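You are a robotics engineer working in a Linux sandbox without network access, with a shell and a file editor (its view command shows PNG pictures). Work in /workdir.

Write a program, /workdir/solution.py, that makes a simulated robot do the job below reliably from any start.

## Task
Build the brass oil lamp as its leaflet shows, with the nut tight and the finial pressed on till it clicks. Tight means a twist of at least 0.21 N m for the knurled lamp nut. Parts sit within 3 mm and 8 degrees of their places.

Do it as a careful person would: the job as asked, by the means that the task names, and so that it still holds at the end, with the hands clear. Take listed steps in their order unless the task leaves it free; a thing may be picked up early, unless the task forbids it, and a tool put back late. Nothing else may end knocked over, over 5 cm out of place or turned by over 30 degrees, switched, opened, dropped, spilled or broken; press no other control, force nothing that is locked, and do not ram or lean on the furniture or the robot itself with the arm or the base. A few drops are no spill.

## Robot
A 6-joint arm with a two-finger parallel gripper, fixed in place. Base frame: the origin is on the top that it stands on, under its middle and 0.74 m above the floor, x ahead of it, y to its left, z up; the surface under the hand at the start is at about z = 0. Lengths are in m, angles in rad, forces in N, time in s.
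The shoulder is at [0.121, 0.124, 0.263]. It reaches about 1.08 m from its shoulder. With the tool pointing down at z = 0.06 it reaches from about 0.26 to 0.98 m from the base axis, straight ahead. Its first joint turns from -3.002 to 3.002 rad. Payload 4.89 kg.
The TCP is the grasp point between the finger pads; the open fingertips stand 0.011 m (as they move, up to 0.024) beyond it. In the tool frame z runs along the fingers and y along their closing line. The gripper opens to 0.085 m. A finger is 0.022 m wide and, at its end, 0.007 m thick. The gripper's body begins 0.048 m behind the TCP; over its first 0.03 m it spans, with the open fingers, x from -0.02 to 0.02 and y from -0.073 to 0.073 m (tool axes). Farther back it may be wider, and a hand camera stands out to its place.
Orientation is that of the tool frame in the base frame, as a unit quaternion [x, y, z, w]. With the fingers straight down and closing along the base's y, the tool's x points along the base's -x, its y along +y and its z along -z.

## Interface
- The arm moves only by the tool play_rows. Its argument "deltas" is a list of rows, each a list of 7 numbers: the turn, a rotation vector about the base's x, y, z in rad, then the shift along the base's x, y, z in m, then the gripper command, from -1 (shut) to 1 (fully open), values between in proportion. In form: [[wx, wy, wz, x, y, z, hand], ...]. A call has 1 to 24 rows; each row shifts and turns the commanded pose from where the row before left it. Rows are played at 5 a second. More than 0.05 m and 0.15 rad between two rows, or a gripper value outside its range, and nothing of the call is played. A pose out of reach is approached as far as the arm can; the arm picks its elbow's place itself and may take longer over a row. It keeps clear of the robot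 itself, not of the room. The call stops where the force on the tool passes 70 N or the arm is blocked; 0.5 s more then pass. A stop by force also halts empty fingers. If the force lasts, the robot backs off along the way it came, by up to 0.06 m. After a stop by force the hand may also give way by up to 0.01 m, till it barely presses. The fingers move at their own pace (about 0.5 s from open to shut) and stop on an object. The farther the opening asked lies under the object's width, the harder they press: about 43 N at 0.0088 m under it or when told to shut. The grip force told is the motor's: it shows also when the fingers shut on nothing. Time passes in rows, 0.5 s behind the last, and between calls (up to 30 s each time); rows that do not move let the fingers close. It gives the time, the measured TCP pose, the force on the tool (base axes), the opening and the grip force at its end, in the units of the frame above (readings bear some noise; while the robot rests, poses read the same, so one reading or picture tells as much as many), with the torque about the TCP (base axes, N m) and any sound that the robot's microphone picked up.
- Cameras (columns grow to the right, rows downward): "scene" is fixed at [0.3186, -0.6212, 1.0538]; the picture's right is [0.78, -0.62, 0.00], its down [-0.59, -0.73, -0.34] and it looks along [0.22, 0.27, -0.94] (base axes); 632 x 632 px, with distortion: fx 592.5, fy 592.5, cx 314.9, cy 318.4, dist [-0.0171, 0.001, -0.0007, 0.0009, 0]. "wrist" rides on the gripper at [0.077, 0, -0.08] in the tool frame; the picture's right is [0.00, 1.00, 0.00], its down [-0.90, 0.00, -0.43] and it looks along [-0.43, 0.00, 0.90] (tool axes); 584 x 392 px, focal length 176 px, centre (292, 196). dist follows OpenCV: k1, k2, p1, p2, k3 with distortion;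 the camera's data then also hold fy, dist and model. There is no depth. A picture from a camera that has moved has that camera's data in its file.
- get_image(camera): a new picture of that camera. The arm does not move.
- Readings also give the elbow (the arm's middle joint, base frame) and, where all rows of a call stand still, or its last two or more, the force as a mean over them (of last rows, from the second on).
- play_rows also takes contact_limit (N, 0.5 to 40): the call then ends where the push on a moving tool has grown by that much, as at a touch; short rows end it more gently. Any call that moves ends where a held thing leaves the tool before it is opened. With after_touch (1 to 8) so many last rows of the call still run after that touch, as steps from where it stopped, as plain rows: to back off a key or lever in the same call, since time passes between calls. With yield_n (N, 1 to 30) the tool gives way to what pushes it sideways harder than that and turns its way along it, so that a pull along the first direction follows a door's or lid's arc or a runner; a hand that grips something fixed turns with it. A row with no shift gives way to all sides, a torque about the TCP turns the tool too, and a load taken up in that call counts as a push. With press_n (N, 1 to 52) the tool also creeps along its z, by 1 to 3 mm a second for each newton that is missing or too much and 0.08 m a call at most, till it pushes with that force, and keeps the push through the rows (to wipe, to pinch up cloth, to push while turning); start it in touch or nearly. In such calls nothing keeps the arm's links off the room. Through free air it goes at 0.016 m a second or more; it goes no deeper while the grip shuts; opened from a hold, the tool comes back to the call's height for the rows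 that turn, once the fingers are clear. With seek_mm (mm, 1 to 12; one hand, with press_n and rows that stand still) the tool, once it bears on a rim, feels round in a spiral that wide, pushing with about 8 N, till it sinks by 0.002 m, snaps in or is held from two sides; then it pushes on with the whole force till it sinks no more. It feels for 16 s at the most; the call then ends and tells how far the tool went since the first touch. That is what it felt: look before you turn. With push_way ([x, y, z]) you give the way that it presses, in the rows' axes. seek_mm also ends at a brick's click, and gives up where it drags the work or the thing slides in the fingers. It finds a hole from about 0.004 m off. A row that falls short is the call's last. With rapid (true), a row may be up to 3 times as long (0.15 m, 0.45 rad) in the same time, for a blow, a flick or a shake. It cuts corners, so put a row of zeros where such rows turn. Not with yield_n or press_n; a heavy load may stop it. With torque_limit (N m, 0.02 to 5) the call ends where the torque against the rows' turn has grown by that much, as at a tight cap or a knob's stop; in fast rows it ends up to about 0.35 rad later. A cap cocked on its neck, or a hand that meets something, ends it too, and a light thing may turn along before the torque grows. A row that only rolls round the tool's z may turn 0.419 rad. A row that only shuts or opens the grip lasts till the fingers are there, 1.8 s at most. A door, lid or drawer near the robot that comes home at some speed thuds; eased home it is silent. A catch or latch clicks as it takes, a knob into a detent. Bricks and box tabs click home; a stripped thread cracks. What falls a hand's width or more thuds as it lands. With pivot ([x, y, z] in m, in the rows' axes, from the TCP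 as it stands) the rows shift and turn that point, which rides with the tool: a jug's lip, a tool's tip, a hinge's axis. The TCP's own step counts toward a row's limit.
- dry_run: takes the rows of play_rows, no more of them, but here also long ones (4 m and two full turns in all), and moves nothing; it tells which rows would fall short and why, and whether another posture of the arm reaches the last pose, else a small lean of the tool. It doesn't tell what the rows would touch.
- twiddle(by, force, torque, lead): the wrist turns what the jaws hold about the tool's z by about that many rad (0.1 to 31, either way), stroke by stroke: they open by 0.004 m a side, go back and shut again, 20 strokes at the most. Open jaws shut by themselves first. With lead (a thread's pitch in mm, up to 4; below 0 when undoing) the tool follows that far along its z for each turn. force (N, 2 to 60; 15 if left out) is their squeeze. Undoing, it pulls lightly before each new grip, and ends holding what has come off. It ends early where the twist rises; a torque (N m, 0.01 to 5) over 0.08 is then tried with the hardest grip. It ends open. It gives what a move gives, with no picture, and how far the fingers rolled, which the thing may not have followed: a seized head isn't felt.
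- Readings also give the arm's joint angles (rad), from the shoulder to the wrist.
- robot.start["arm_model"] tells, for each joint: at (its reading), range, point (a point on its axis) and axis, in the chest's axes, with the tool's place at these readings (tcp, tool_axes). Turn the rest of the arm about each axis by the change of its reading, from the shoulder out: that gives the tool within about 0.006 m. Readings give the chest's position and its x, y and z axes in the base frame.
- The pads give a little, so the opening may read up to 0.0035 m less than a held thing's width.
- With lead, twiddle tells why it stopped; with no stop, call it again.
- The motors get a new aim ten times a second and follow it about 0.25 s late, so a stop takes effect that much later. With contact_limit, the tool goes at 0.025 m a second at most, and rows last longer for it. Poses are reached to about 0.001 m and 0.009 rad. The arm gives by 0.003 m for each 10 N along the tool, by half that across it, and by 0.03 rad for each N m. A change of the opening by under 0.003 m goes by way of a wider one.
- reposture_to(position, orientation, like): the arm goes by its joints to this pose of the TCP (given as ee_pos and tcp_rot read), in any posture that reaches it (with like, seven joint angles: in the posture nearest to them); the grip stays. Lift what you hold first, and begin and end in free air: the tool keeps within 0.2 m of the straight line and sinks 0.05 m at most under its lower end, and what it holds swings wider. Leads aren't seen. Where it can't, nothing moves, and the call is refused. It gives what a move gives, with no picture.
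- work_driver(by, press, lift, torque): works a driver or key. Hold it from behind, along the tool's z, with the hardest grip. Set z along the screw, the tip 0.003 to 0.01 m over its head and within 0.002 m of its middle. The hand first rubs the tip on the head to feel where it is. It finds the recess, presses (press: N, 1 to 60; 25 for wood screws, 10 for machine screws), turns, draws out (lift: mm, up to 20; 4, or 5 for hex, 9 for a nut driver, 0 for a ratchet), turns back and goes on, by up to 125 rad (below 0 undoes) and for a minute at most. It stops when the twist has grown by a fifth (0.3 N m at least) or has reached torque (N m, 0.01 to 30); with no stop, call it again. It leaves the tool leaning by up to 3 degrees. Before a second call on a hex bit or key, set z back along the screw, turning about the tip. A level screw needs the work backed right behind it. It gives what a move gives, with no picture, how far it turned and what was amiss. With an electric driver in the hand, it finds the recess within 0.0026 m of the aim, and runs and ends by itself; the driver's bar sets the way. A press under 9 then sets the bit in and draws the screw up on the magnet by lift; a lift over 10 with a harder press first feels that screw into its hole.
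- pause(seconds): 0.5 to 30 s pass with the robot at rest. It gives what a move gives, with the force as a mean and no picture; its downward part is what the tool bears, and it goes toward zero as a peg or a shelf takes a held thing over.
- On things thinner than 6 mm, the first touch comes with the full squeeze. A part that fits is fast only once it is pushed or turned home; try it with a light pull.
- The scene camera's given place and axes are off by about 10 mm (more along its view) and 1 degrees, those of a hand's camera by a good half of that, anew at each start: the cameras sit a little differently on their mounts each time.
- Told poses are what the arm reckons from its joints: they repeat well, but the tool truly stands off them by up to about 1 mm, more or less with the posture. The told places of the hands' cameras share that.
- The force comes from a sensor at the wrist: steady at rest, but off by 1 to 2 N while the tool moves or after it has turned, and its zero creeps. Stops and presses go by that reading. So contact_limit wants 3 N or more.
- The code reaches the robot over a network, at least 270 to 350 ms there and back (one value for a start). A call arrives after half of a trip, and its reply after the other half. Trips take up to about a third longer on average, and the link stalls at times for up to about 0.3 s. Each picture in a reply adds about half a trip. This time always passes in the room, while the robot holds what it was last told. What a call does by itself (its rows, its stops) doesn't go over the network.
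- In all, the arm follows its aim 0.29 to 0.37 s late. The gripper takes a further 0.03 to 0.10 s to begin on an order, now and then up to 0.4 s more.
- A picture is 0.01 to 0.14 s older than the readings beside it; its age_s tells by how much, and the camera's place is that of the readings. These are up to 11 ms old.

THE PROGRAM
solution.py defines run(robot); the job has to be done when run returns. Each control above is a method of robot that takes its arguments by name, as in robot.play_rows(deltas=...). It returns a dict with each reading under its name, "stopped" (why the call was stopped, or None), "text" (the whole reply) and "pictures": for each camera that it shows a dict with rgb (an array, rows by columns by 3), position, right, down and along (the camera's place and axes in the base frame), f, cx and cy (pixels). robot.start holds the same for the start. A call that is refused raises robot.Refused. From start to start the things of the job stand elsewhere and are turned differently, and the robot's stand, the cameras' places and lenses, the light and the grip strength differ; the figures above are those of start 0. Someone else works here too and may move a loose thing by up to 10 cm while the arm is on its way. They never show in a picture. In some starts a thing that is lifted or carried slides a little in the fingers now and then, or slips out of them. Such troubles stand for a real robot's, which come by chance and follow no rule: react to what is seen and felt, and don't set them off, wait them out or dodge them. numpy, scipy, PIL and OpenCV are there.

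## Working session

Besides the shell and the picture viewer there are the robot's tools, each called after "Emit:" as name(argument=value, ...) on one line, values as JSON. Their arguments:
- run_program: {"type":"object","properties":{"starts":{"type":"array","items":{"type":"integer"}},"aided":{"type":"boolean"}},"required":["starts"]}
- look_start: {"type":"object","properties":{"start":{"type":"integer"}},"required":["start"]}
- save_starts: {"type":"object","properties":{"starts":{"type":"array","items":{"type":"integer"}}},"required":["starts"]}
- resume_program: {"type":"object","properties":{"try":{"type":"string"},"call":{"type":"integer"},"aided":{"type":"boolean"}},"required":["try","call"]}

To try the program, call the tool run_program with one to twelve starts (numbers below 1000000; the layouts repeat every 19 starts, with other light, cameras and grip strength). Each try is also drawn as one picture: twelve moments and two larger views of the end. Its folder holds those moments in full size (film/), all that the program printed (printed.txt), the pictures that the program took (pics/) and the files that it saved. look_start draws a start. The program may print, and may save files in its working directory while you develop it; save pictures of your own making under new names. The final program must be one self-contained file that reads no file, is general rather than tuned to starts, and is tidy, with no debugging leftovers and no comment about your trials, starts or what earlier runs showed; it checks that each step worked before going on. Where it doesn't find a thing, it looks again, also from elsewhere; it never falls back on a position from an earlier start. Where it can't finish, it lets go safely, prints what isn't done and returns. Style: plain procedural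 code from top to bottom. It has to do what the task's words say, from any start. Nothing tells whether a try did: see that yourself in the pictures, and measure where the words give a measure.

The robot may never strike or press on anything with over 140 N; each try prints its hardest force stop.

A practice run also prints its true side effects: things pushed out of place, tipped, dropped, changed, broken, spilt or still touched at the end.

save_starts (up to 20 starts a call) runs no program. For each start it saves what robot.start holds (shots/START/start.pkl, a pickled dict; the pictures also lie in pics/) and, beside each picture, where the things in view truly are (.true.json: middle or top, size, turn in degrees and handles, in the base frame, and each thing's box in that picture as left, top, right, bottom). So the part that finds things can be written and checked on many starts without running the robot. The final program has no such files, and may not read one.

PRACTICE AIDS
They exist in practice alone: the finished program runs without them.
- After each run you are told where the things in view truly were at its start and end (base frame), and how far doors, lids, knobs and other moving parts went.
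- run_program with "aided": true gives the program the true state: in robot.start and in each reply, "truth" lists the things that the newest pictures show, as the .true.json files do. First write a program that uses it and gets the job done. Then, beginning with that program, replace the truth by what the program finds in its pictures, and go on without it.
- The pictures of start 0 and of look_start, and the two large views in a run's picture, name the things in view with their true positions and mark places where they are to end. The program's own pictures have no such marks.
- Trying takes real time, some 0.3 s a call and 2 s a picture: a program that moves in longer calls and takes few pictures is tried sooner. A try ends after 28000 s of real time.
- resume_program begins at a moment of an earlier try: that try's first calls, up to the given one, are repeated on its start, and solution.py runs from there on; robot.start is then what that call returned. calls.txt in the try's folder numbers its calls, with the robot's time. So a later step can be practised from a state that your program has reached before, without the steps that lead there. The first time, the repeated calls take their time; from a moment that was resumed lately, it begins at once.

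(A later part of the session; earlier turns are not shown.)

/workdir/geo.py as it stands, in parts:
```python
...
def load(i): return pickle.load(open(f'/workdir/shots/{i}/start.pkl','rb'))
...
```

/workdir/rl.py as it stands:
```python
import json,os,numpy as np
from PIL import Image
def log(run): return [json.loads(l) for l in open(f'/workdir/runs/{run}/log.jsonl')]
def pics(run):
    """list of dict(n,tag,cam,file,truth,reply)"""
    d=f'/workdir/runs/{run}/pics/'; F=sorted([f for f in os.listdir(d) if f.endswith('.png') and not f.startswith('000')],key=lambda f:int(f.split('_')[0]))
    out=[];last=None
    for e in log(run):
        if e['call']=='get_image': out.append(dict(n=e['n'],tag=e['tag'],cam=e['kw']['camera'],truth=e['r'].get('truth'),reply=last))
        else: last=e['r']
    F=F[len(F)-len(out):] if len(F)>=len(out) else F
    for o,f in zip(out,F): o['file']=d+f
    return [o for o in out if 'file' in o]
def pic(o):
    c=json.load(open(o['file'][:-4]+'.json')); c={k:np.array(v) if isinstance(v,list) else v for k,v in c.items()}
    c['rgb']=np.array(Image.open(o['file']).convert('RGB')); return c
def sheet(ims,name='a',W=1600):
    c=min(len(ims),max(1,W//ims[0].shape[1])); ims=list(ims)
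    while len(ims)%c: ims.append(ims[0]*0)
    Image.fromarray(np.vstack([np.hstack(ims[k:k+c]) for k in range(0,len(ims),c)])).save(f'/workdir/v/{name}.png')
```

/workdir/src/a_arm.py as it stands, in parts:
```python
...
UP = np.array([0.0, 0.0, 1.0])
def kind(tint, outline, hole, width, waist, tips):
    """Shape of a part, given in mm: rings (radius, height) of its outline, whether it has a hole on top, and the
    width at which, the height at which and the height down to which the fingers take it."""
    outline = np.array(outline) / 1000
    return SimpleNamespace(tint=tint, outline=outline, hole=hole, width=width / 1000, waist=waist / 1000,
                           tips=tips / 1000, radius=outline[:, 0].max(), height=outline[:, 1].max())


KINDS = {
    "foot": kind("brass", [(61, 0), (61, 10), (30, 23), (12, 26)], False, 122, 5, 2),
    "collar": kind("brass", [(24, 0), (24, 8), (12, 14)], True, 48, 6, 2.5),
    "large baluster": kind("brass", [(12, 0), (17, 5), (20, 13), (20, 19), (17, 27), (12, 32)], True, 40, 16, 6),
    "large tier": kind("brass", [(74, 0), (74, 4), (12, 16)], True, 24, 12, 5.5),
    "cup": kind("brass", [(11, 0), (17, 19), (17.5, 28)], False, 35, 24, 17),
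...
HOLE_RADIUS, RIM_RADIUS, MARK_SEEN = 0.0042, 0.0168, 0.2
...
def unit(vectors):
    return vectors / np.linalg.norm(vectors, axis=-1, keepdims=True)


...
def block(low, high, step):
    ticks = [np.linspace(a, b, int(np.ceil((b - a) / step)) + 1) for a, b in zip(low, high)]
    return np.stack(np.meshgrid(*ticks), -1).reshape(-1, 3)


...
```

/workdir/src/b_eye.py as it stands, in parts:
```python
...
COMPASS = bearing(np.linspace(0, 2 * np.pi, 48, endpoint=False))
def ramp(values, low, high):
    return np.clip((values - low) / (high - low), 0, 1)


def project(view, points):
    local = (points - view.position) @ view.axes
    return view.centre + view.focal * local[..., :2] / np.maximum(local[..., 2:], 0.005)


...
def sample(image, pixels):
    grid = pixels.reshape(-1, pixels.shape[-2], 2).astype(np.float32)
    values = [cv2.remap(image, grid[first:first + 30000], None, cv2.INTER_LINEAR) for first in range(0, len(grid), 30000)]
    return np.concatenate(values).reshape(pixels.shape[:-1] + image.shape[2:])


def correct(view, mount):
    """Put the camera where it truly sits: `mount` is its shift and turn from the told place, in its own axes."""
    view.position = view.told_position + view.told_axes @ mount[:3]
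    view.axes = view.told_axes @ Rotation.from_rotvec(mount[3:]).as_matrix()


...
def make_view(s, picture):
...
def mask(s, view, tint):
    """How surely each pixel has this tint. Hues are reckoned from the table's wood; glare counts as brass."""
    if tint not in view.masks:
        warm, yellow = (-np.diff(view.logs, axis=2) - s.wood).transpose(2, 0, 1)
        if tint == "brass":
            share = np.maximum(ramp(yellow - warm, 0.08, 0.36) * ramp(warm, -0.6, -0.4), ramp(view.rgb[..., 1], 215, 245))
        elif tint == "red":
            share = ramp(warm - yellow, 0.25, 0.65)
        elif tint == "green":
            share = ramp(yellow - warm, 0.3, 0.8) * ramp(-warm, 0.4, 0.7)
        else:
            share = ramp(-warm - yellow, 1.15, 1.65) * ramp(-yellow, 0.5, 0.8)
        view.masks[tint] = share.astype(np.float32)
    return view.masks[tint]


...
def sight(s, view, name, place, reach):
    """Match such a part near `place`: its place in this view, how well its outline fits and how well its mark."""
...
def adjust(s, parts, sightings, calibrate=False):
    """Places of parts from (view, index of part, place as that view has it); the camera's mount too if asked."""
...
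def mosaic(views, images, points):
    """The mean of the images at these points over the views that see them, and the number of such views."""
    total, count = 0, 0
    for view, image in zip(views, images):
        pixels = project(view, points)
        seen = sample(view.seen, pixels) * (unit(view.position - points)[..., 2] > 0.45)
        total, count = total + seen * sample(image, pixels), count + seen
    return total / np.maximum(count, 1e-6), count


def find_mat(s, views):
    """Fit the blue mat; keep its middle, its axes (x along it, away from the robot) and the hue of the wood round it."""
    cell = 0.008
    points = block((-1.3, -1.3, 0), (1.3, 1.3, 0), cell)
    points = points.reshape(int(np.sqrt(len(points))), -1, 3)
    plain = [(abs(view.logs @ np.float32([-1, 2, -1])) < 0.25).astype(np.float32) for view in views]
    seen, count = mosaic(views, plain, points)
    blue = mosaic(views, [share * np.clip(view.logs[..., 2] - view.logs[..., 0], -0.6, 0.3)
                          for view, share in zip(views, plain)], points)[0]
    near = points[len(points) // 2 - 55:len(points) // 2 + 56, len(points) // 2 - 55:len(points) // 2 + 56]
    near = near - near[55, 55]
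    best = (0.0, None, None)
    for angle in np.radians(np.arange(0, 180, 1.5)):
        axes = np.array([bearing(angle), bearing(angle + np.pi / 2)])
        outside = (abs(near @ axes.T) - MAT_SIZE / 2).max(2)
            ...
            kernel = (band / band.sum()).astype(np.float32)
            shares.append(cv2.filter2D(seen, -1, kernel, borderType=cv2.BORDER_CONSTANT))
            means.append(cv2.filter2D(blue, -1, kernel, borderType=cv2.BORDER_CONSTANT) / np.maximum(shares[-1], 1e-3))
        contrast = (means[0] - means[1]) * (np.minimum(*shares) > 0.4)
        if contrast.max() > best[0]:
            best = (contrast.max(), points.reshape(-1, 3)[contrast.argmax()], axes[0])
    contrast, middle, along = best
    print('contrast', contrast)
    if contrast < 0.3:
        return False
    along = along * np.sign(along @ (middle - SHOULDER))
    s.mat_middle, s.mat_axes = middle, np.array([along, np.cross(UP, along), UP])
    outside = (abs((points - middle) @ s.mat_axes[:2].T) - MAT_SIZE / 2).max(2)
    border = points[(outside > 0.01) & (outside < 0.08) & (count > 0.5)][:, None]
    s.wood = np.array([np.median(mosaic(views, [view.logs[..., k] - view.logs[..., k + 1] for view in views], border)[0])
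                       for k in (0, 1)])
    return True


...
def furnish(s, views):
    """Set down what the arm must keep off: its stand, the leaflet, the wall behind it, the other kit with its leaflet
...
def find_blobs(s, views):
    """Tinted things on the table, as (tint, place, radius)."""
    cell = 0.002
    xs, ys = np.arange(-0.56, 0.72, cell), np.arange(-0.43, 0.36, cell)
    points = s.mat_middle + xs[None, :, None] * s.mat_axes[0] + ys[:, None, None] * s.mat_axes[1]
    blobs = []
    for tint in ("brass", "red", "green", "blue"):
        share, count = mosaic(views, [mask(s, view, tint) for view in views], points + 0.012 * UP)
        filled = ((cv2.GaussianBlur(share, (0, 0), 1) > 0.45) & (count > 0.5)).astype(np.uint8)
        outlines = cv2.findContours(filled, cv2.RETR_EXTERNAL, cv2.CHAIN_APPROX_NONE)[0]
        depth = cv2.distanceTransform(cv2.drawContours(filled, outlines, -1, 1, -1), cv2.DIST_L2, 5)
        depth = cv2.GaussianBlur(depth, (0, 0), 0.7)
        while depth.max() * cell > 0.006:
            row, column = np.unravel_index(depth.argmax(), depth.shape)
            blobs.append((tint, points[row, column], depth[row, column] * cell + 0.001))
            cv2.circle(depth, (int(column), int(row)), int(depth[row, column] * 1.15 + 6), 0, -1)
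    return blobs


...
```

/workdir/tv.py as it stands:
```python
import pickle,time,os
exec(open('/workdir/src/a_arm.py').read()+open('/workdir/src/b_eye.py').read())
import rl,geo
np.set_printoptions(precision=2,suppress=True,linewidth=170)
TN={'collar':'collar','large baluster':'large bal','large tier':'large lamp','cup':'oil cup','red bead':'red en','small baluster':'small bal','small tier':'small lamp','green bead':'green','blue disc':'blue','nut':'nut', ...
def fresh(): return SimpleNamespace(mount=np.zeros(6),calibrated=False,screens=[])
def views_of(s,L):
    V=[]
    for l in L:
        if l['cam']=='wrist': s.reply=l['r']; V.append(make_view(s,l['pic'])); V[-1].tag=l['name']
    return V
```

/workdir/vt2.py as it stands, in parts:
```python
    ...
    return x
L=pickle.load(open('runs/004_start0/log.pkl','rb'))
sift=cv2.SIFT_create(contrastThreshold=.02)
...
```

View /workdir/v/a.png

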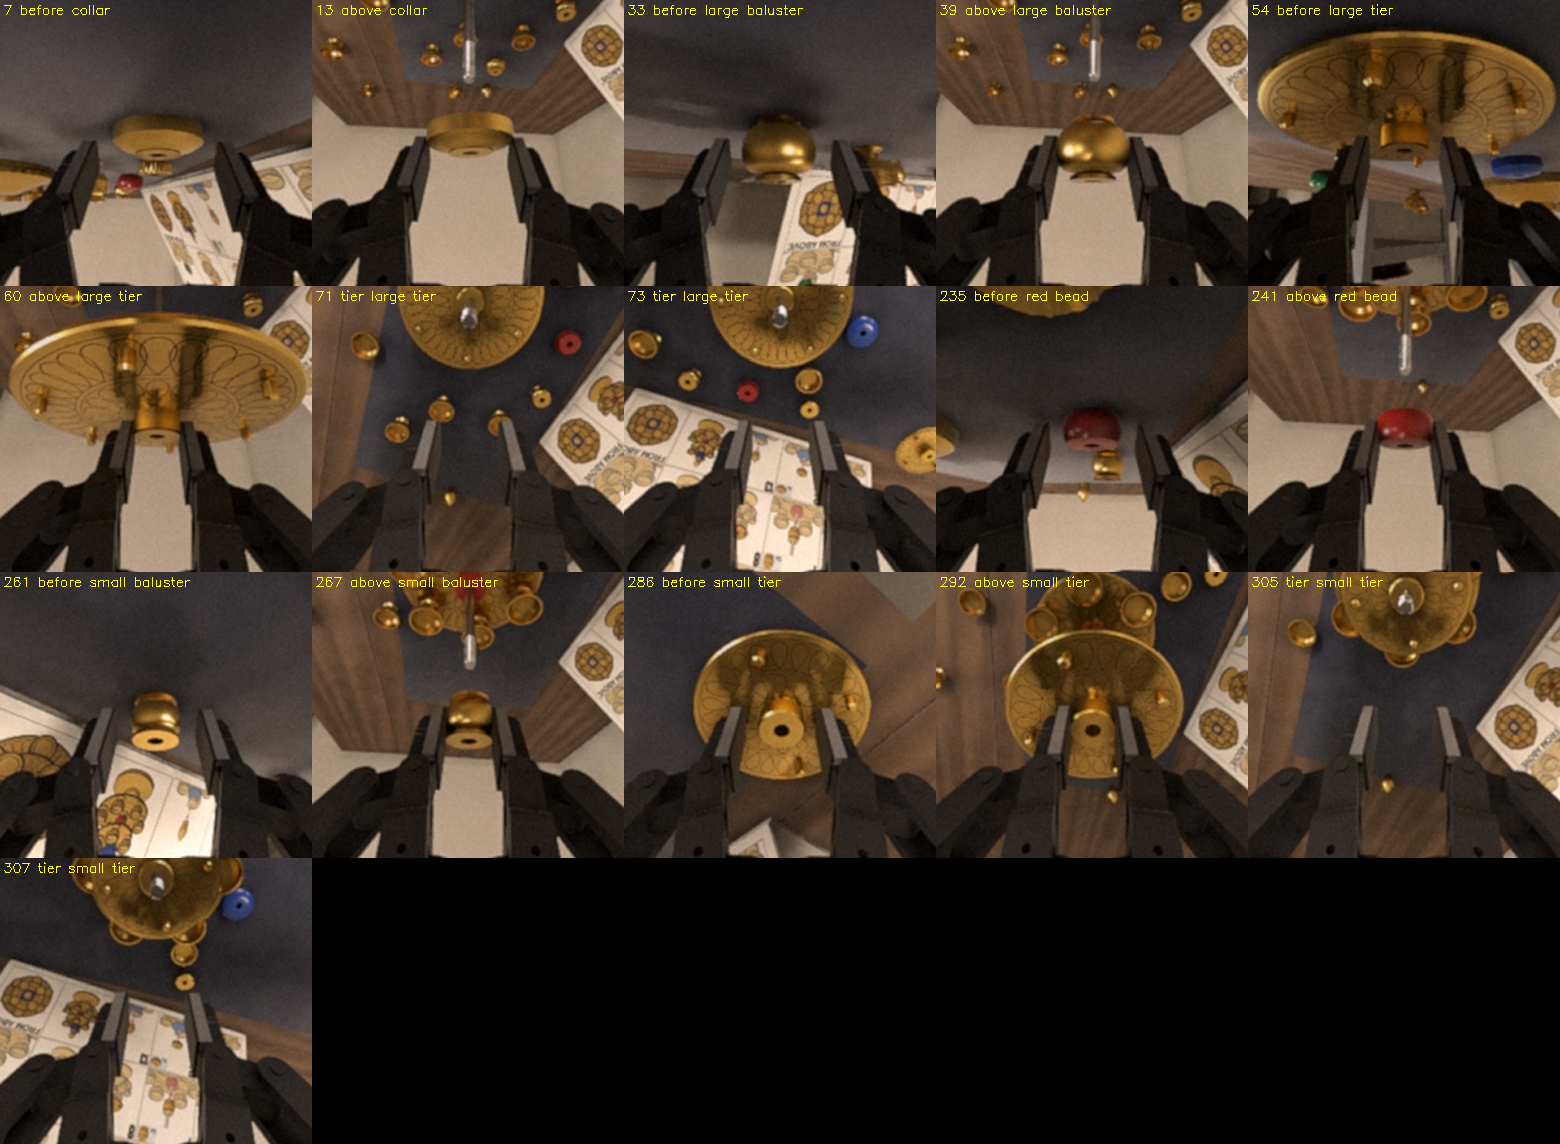

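```bash
cd /workdir && cat > tv2.py <<'E'
from tv import *
import pickle
R={}
for st in (1,6,9,11,13):
    L=pickle.load(open(f'runs/008_start{st}/log.pkl','rb'));s=fresh();V=views_of(s,L);find_mat(s,V);furnish(s,V)
    R[st]=s; s.reply=None
    T={}
    for l in L:
        for t in l['truth'] or []: T[(t['name'],tuple(np.round(t['centre'],2)))]=t
    print(st,len(T),sorted(set(k[0] for k in T)) if st==9 else '')
    if st==9:
        p=s.mat_middle+(258*.0018-.7)*s.mat_axes[0]+(.42-(665-484)*.0018)*s.mat_axes[1]+.012*UP
        print(p,[(k,t['tilt']) for k,t in T.items() if np.linalg.norm(np.array(t['centre'])-p)<.06])
        ims=[]
        for v in V:
            u=project(v,p); im=cv2.getRectSubPix(v.rgb,(60,60),tuple(map(float,u))); ims.append(cv2.resize(im,None,fx=3,fy=3,interpolation=cv2.INTER_CUBIC).clip(0,255).astype(np.uint8))
        rl.sheet(ims)
    w,y=(-np.diff(V[1].logs,axis=2)-s.wood).transpose(2,0,1)
    b=-w-y; k=np.argsort(b.ravel())[::-1][[20,60]]; print('  blue',w.ravel()[k],y.ravel()[k],'mat',sample(np.dstack([w,y]),project(V[1],s.mat_middle+block((-.3,-.1,0),(.3,.1,0),.02))[None])[0].T.copy().__array__().reshape(2,-1).__class__ and np.median(sample(np.dstack([w,y]),project(V[1],s.mat_middle+block((-.3,-.1,0),(.3,.1,0),.02)@s.mat_axes)[None])[0],0))
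pickle.dump(R,open('v/rooms.pkl','wb'))
E
sed -i "/print('contrast', contrast)/d; s/if contrast < 0.3:/if contrast < 0.2:/" src/b_eye.py; python tv2.py
```

```text
1 16 
  blue [-0.6  -0.56] [-0.86 -0.82] mat [-0.18 -0.26]
6 16 
  blue [-0.55 -0.52] [-0.86 -0.8 ] mat [-0.2  -0.31]
9 17 ['lamp foot', 'large baluster', 'large lamp tier', 'oil cup', 'red enamel bead', 'small baluster', 'small lamp tier', 'wide brass collar']
[ 0.4  -0.28  0.01] []
  blue [-0.65 -0.56] [-0.86 -0.82] mat [-0.18 -0.27]
11 16 
  blue [-0.6  -0.53] [-0.85 -0.82] mat [-0.2  -0.31]
13 16 
  blue [-0.55 -0.51] [-0.85 -0.77] mat [-0.18 -0.25]
```

View /workdir/v/a.png

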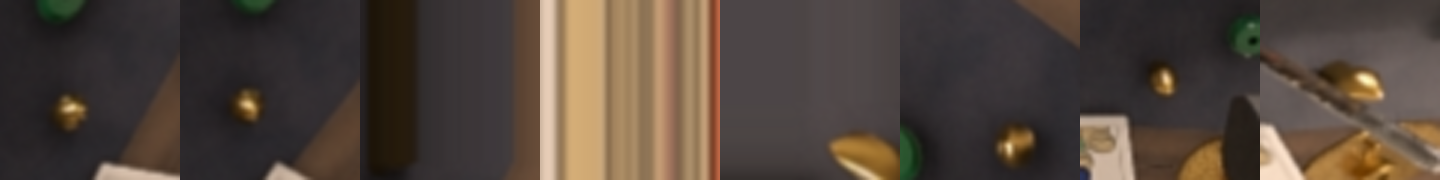

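```bash
cd /workdir && python - <<'E'
t=open('src/b_eye.py').read()
t=t.replace("share = ramp(-warm - yellow, 1.15, 1.65) * ramp(-yellow, 0.5, 0.8)","share = ramp(-warm - yellow, 0.65, 1.1)")
t=t.replace('''    """The mean of the images at these points over the views that see them, and the number of such views."""
    total, count = 0, 0
    for view, image in zip(views, images):
        pixels = project(view, points)
        seen = sample(view.seen, pixels) * (unit(view.position - points)[..., 2] > 0.45)
        total, count = total + seen * sample(image, pixels), count + seen
    return total / np.maximum(count, 1e-6), count
''','''    """The images at these points, blended in favour of steep views, and whether any view sees each point."""
    total, weights = 0, 0
    for view, image in zip(views, images):
        pixels, steepness = project(view, points), unit(view.position - points)[..., 2]
        weight = (sample(view.seen, pixels) > 0.99) * (steepness > 0.45) * steepness ** 6
        total, weights = total + weight * sample(image, pixels), weights + weight
    return (total / np.maximum(weights, 1e-6)).astype(np.float32), weights > 0
''')
t=t.replace("seen, count = mosaic(views, plain, points)","seen, covered = mosaic(views, plain, points)").replace("(outside < 0.08) & (count > 0.5)]","(outside < 0.08) & covered]")
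t=t.replace("share, count = mosaic(views, [mask","share = mosaic(views, [mask").replace("points + 0.012 * UP)\n        filled = ((cv2.GaussianBlur(share, (0, 0), 1) > 0.45) & (count > 0.5)).astype(np.uint8)","points + 0.012 * UP)[0]\n        filled = (cv2.GaussianBlur(share, (0, 0), 1) > 0.45).astype(np.uint8)")
open('src/b_eye.py','w').write(t)
E
cat >> tv.py <<'E'
def run_views(s,run):
    V=[]
    for o in rl.pics(run):
        if o['cam']=='wrist' and o['reply']: s.reply=o['reply']; v=make_view(s,rl.pic(o)); v.tag=o['tag']; v.n=o['n']; v.truth=o['truth']; v.reply=o['reply']; V.append(v)
    return V
def crop(v,p,half=40,k=4):
    u=np.round(project(v,p)); im=cv2.getRectSubPix(v.rgb,(2*half+1,2*half+1),tuple(map(float,u))); im=cv2.resize(im,None,fx=k,fy=k,interpolation=cv2.INTER_CUBIC).clip(0,255).astype(np.uint8)
    def dots(P,c=(0,255,255)):
        for q in np.atleast_2d(project(v,P)): cv2.circle(im,tuple(int(x) for x in np.round(((q-u+half+.5)*k-.5))),0,c,-1)
    return im,dots
P0=dict(zip(['green bead','blue disc','nut','collar','red bead','small baluster','large baluster','finial','large tier','small tier','foot'],[(.3668,-.2462),(.5426,-.1633),(.6596,-.0879),(.591,-.046),(.729,-.162),(.792,-.222),(.85,-.374),(.929,-.446),(.435,-.095),(.517,.095),(.617,-.26)]))
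E
cat > tv2.py <<'E'
from tv import *
s=fresh(); s.wood=np.array([.22,.25]); 
V=[v for r in ('012_start0','014_start0') for v in run_views(s,r) if v.tag.split(' ')[0] in('hover','near','before') and 'cup' not in v.tag]
parts=[];S=[]
for name in P0:
    if not KINDS[name].hole: continue
    parts.append(SimpleNamespace(kind=name,place=np.r_[P0[name],0]))
    for v in V:
        if v.tag.endswith(name):
            f,o,m=sight(s,v,name,parts[-1].place,.012); print(v.tag,(f-parts[-1].place)[:2]*1000,round(o,2),round(m,2))
            if m>.2: S.append((v,len(parts)-1,f))
pl=adjust(s,parts,S,True); print('mount',s.mount*1000)
for p,q in zip(parts,pl): print(p.kind,(q-p.place)*1000); p.place=q
for v in V: correct(v,s.mount)
pickle.dump(s.mount,open('v/mount0.pkl','wb'))
ims=[]
parts+=[SimpleNamespace(kind='finial',place=np.r_[P0['finial'],0])]
for p in parts:
    for v in V:
        if v.tag.endswith(p.kind) and v.tag[0] in 'nb':
            big='tier' in p.kind
            im,dots=crop(v,p.place+.01*UP,*((130,1) if big else (43,3)))
            for r,h in KINDS[p.kind].outline: dots(p.place+r*COMPASS+h*UP)
            dots(p.place+HOLE_RADIUS*COMPASS[::4]+KINDS[p.kind].height*UP,(255,0,255))
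            ims.append(im)
rl.sheet(ims)
E
python tv2.py
```

```text
hover green bead [ 2.72 -8.  ] 0.44 0.69
near green bead [ 1.7  -7.61] 0.4 0.64
before green bead [ 1.12 -8.48] 0.36 0.57
hover blue disc [ 6.35 -2.56] 0.51 0.47
near blue disc [ 5.09 -2.63] 0.44 0.53
before blue disc [ 4.13 -2.27] 0.56 0.57
hover nut [4.8  1.93] 0.39 0.55
near nut [4.41 0.53] 0.36 0.56
before nut [4.73 1.1 ] 0.43 0.56
hover collar [ 9.06 -2.35] 0.37 0.66
near collar [ 9.45 -3.8 ] 0.28 0.63
before collar [13.7  -6.44] 0.41 0.27
hover red bead [ 6.13 -5.3 ] 0.73 0.52
near red bead [ 6.52 -6.29] 0.56 0.53
before red bead [ 6.86 -8.71] 0.35 0.31
hover small baluster [0.58 3.82] 0.56 0.66
near small baluster [0.66 3.12] 0.41 0.66
before small baluster [1.5 2.6] 0.47 0.65
hover large baluster [2.99 4.99] 0.32 0.61
near large baluster [4.17 5.97] 0.24 0.5
before large baluster [16.53 34.62] 0.31 0.09
hover large tier [ 4.48 -6.78] 0.28 0.41
near large tier [ 5.99 -8.55] 0.18 0.36
before large tier [ 13.31 -45.63] 0.21 0.08
hover small tier [ 6.17 -0.27] 0.47 0.59
near small tier [ 5.91 -0.5 ] 0.47 0.64
before small tier [ 4.54 -0.68] 0.45 0.73
mount [ -3.74  -3.5   -5.23   5.57  -1.02 -17.61]
green bead [-1.06  0.27  0.03]
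blue disc [-1.16 -2.45 -0.74]
nut [ 0.75 -4.18  2.16]
collar [-1.01 -2.01  0.14]
red bead [-2.5  -1.65 -0.03]
small baluster [ 4.7  -2.85 -0.35]
large baluster [ 3.78 -4.63 -0.24]
large tier [0.2  2.55 1.5 ]
small tier [ 0.78 -3.49 -0.23]
```

View /workdir/v/a.png

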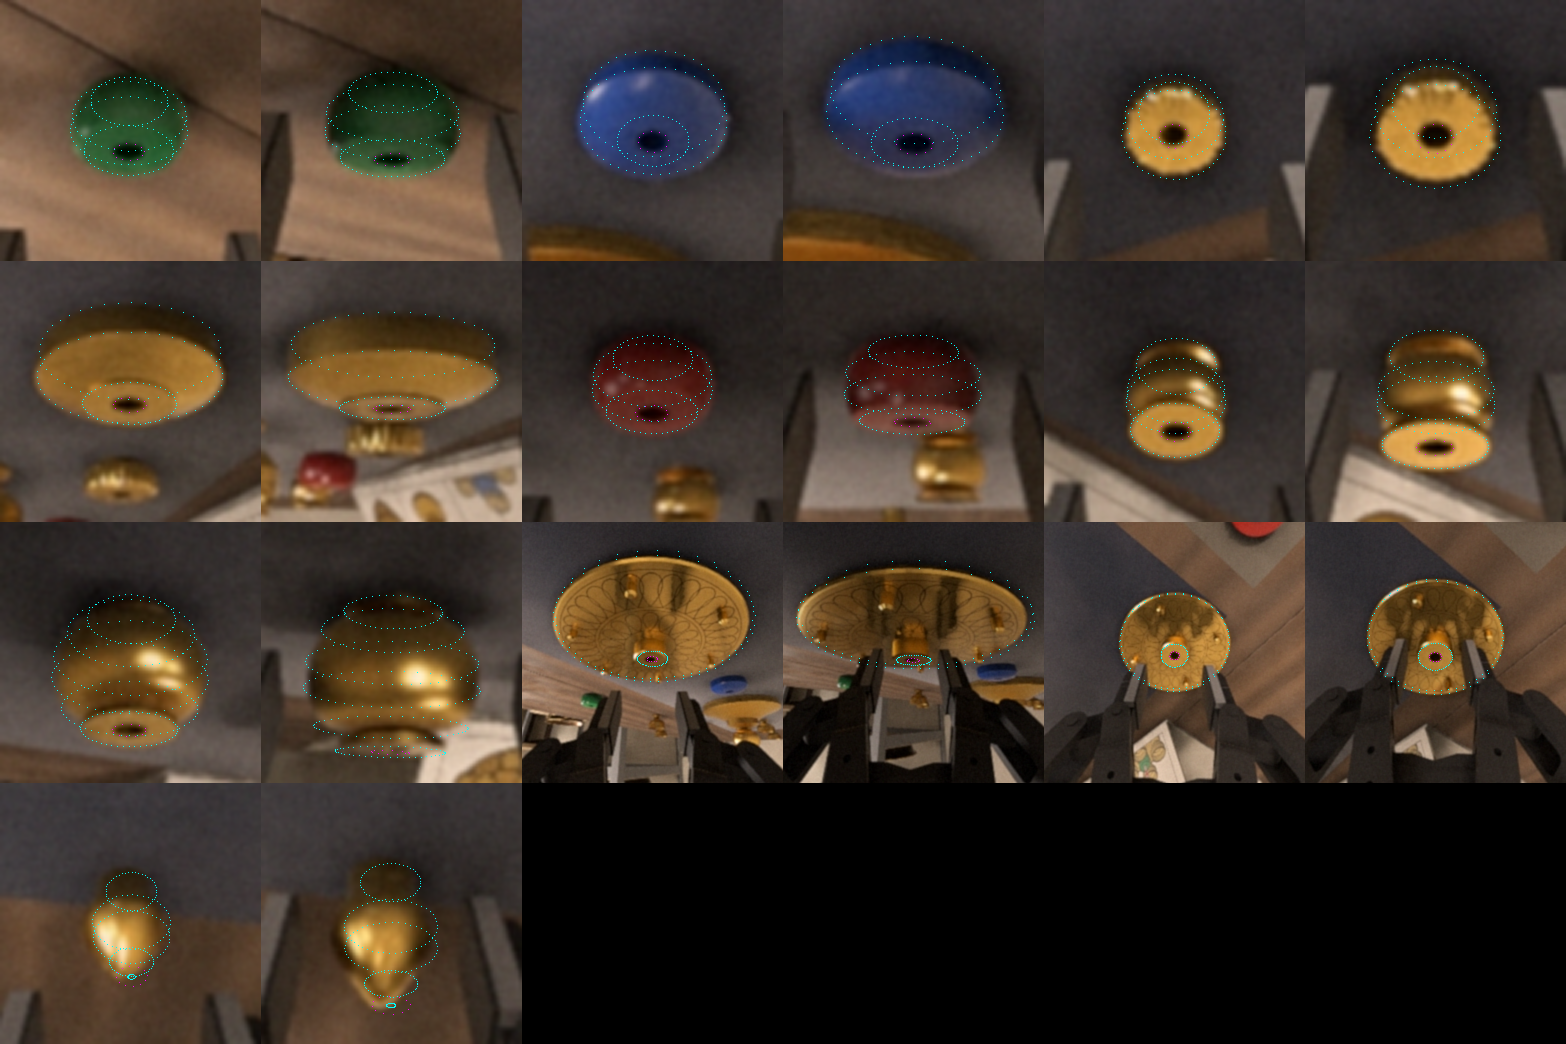

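```bash
cd /workdir && cat > tv2.py <<'E'
from tv import *
s=fresh(); s.wood=np.array([.22,.25]); s.mount=pickle.load(open('v/mount0.pkl','rb')); s.calibrated=True
V=[v for r in ('012_start0','014_start0') for v in run_views(s,r) if v.tag.split(' ')[0] in('hover','near','before') and 'cup' not in v.tag]
L=pickle.load(open('runs/004_start0/log.pkl','rb')); print(len(L),L[0].keys() if hasattr(L[0],'keys') else type(L[0]))
W=views_of(s,L); print([v.tag for v in W])
names=[n for n in P0 if KINDS[n].hole]
for it in range(2):
    S=[]
    for i,name in enumerate(names):
        for v in W+[v for v in V if v.tag.endswith(name)]:
            p=np.r_[P0[name],0]
            if np.linalg.norm(v.position-p)>.3 or unit(v.position-p-KINDS[name].height*UP)[2]<.4 or sample(v.seen,project(v,p+.015*COMPASS)[None]).min()<1: continue
            f,o,m=sight(s,v,name,p,.006)
            if m>.35: S.append((v,i,project(v,f+KINDS[name].height*UP)))
    def res(x):
        out=[]
        for v,i,u in S:
            correct(v,x[:6]); q=x[6:].reshape(-1,3)[i]; out.append(project(v,np.r_[P0[names[i]],KINDS[names[i]].height]+q)-u)
        return np.r_[np.ravel(out)/.15,(x[6:].reshape(-1,3)/[.0007,.0007,.002]).ravel()]
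    r=least_squares(res,np.r_[s.mount,np.zeros(3*len(names))],loss='soft_l1',x_scale=.001); s.mount=r.x[:6]
    for v in V+W: correct(v,s.mount)
    print(len(S),'mount',s.mount*1000,'res px',np.median(abs(r.fun[:2*len(S)]))*.15,np.percentile(abs(r.fun[:2*len(S)]),90)*.15)
for n,q in zip(names,r.x[6:].reshape(-1,3)): print(n,q*1000,sum(i==names.index(n) for v,i,u in S))
pickle.dump(s.mount,open('v/mount0.pkl','wb'))
E
python tv2.py
```

```text
34 dict_keys(['name', 'cam', 'pic', 'r', 'truth'])
['green_top', 'green_side', 'green_side2', 'blue_top', 'blue_side', 'blue_side2', 'nut_top', 'nut_side', 'nut_side2', 'collar_top', 'collar_side', 'collar_side2', 'red_top', 'red_side', 'red_side2', 'sbal_top', 'sbal_side', 'lbal_top', 'lbal_side', 'finial_top', 'finial_side', 'cup_top', 'cup_side', 'cup_side2', 'ltier_top', 'ltier_side', 'ltier_side2', 'stier_top', 'stier_side', 'stier_side2', 'rod_top', 'rod_side', 'rod_side2', 'foot_side']
60 mount [-0.33 -2.35 -4.46  6.04 -5.17 -9.42] res px 0.14302841935662514 0.3741792615478691
61 mount [-0.27 -2.43 -4.39  5.53 -5.42 -9.56] res px 0.11917901994397084 0.3944789317144115
green bead [ 1.77 -1.14  0.58] 6
blue disc [ 1.51 -0.82 -0.49] 10
nut [ 1.8  -0.8  -0.07] 8
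collar [ 1.55 -0.3   0.56] 7
red bead [ 1.03 -1.05  0.4 ] 8
small baluster [ 1.94 -1.39 -0.03] 5
large baluster [ 1.91 -1.06 -0.34] 4
large tier [ 1.51 -0.91  0.73] 6
small tier [ 1.49 -0.9   0.7 ] 7
```

```bash
cd /workdir && cat >> tv2.py <<'E'
print('--- with common offset and lens')
def res(x,lens):
    out=[]
    for v,i,u in S:
        correct(v,x[:6]); q=x[12:].reshape(-1,3)[i]+x[6:9]; p=project(v,np.r_[P0[names[i]],KINDS[names[i]].height]+q)
        d=(p-v.centre)/v.focal
        out.append(v.centre+v.focal*d*(1+lens*(x[9]+x[10]*(d@d)))-u)
    return np.r_[np.ravel(out)/.15,(x[12:].reshape(-1,3)/[.0005,.0005,.002]).ravel(),x[6:12]/.1]
for lens in (0,1):
    r=least_squares(res,np.r_[s.mount,np.zeros(6+3*len(names))],loss='soft_l1',x_scale=.001,args=(lens,))
    print(r.x[:12]*1000,'res px',np.median(abs(r.fun[:2*len(S)]))*.15,np.percentile(abs(r.fun[:2*len(S)]),90)*.15)
    print(' '.join(f'{n} {q*1000}' for n,q in zip(names,r.x[12:].reshape(-1,3))))
E
python tv2.py | tail -5
```

```text
--- with common offset and lens
[-0.35 -2.33 -4.44  5.5  -5.4  -9.56  1.67 -1.05  0.32 -0.   -0.   -0.  ] res px 0.1287055840086282 0.3359758785287
green bead [ 0.1  -0.18  0.38] blue disc [-0.14  0.14 -0.73] nut [ 0.16  0.12 -0.26] collar [-0.03  0.59  0.27] red bead [-0.62 -0.12  0.16] small baluster [ 0.33 -0.42 -0.26] large baluster [ 0.29 -0.09 -0.5 ] large tier [-0.11  0.02  0.45] small tier [-0.12  0.05  0.47]
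[-0.36 -2.27 -4.19  5.6  -5.36 -9.56  1.69 -1.06  0.37 -2.12 -0.13 -0.  ] res px 0.12718297242761878 0.3666718855487886
green bead [ 0.11 -0.19  0.36] blue disc [-0.12  0.16 -0.7 ] nut [ 0.15  0.13 -0.25] collar [-0.03  0.59  0.26] red bead [-0.58 -0.16  0.12] small baluster [ 0.32 -0.42 -0.24] large baluster [ 0.28 -0.09 -0.5 ] large tier [-0.09  0.01  0.43] small tier [-0.15  0.06  0.5 ]
```

```bash
cd /workdir && cat > tv2.py <<'E'
from tv import *
s=fresh(); s.wood=np.array([.22,.25]); s.mount=np.array([-0.35,-2.33,-4.44,5.5,-5.4,-9.56])/1000; s.calibrated=True
pickle.dump(s.mount,open('v/mount0.pkl','wb'))
V=[v for r in ('012_start0','014_start0') for v in run_views(s,r) if v.tag.split(' ')[0] in('hover','near','before') and 'cup' not in v.tag]
W=views_of(s,pickle.load(open('runs/004_start0/log.pkl','rb')))
cups=[(.757,-.676),(.882,-.507),(.751,-.45),(.633,-.578),(.808,-.295),(.746,-.367),(.613,-.413),(.637,-.141),(.489,-.37),(.528,-.519)]
KINDS['blue disc']=kind("blue", [(21, 0), (21, 7.5), (10, 13.3)], True, 42, 5, 2)
KINDS['nut']=kind("brass", [(11, 0), (15, 3), (15, 13.2)], True, 30, 8, 3)
ims=[]
for name in KINDS:
    U=[]
    for p in (cups if name=='cup' else [P0[name]]):
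        p=np.r_[p,0]+[.0017,-.001,0]
        U+=[(v,p) for v in W+[v for v in V if v.tag.endswith(name)] if np.linalg.norm(v.position-p)<(.3 if name!='foot' else .5) and unit(v.position-p)[2]>.45 and sample(v.seen,project(v,p+.015*COMPASS)[None]).min()>=1]
    U=U[:16]
    K=KINDS[name]
    def score():
        t=0
        for v,p in U:
            px=project(v,p+np.vstack([r*COMPASS+h*UP for r,h in K.outline])); n=COMPASS[:,:2]; px=px[(px@n.T).argmax(0)]+.4*n
            m=mask(s,v,K.tint); ok=sample(v.seen,px[None])[0]
            t+=((sample(m,(px-1.2*n)[None])-sample(m,(px+1.2*n)[None]))[0]*ok).mean()
        return t/len(U)
    s0=best=score()
    for it in range(6):
        for i in range(len(K.outline)):
            for d in (-.0005,.0005):
                K.outline[i,0]+=d; sc=score()
                if sc>best+.001: best=sc
                else: K.outline[i,0]-=d
    print(name,len(U),round(s0,2),round(best,2),(K.outline*1000).round(1).tolist())
    if name in('cup','finial','foot','nut','large tier'):
        for v,p in sorted(U,key=lambda a:np.linalg.norm(a[0].position-a[1]))[:4]:
            im,dots=crop(v,p+.012*UP,*((130,1) if K.radius>.04 else (43,3)))
            for r,h in K.outline: dots(p+r*COMPASS+h*UP)
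            ims.append(im)
rl.sheet(ims)
E
python tv2.py
```

```text
foot 6 0.23 0.36 [[58.5, 0.0], [61.0, 10.0], [30.0, 23.0], [12.0, 26.0]]
collar 7 0.29 0.56 [[22.0, 0.0], [23.0, 8.0], [12.0, 14.0]]
large baluster 5 0.15 0.71 [[9.0, 0.0], [14.0, 5.0], [18.0, 13.0], [18.5, 19.0], [15.0, 27.0], [10.5, 32.0]]
large tier 6 0.35 0.4 [[73.0, 0.0], [74.0, 4.0], [12.0, 16.0]]
cup 15 0.46 0.48 [[10.5, 0.0], [16.5, 19.0], [17.0, 28.0]]
red bead 8 0.37 0.53 [[13.5, 0.0], [17.5, 6.0], [16.5, 11.0], [13.0, 17.0]]
small baluster 6 0.48 0.61 [[11.0, 0.0], [13.0, 10.0], [13.0, 14.0], [12.0, 24.0]]
small tier 7 0.39 0.51 [[50.5, 0.0], [51.5, 4.0], [12.0, 16.0]]
green bead 7 0.36 0.62 [[10.0, 0.0], [14.0, 6.0], [15.0, 11.0], [12.0, 17.0]]
blue disc 11 0.44 0.46 [[20.5, 0.0], [21.5, 7.5], [10.0, 13.3]]
nut 8 0.26 0.55 [[10.0, 0.0], [12.0, 3.0], [14.0, 13.2]]
finial 6 0.46 0.6 [[7.0, 0.0], [11.0, 14.0], [10.5, 20.0], [4.5, 29.0], [0.0, 34.0]]
```

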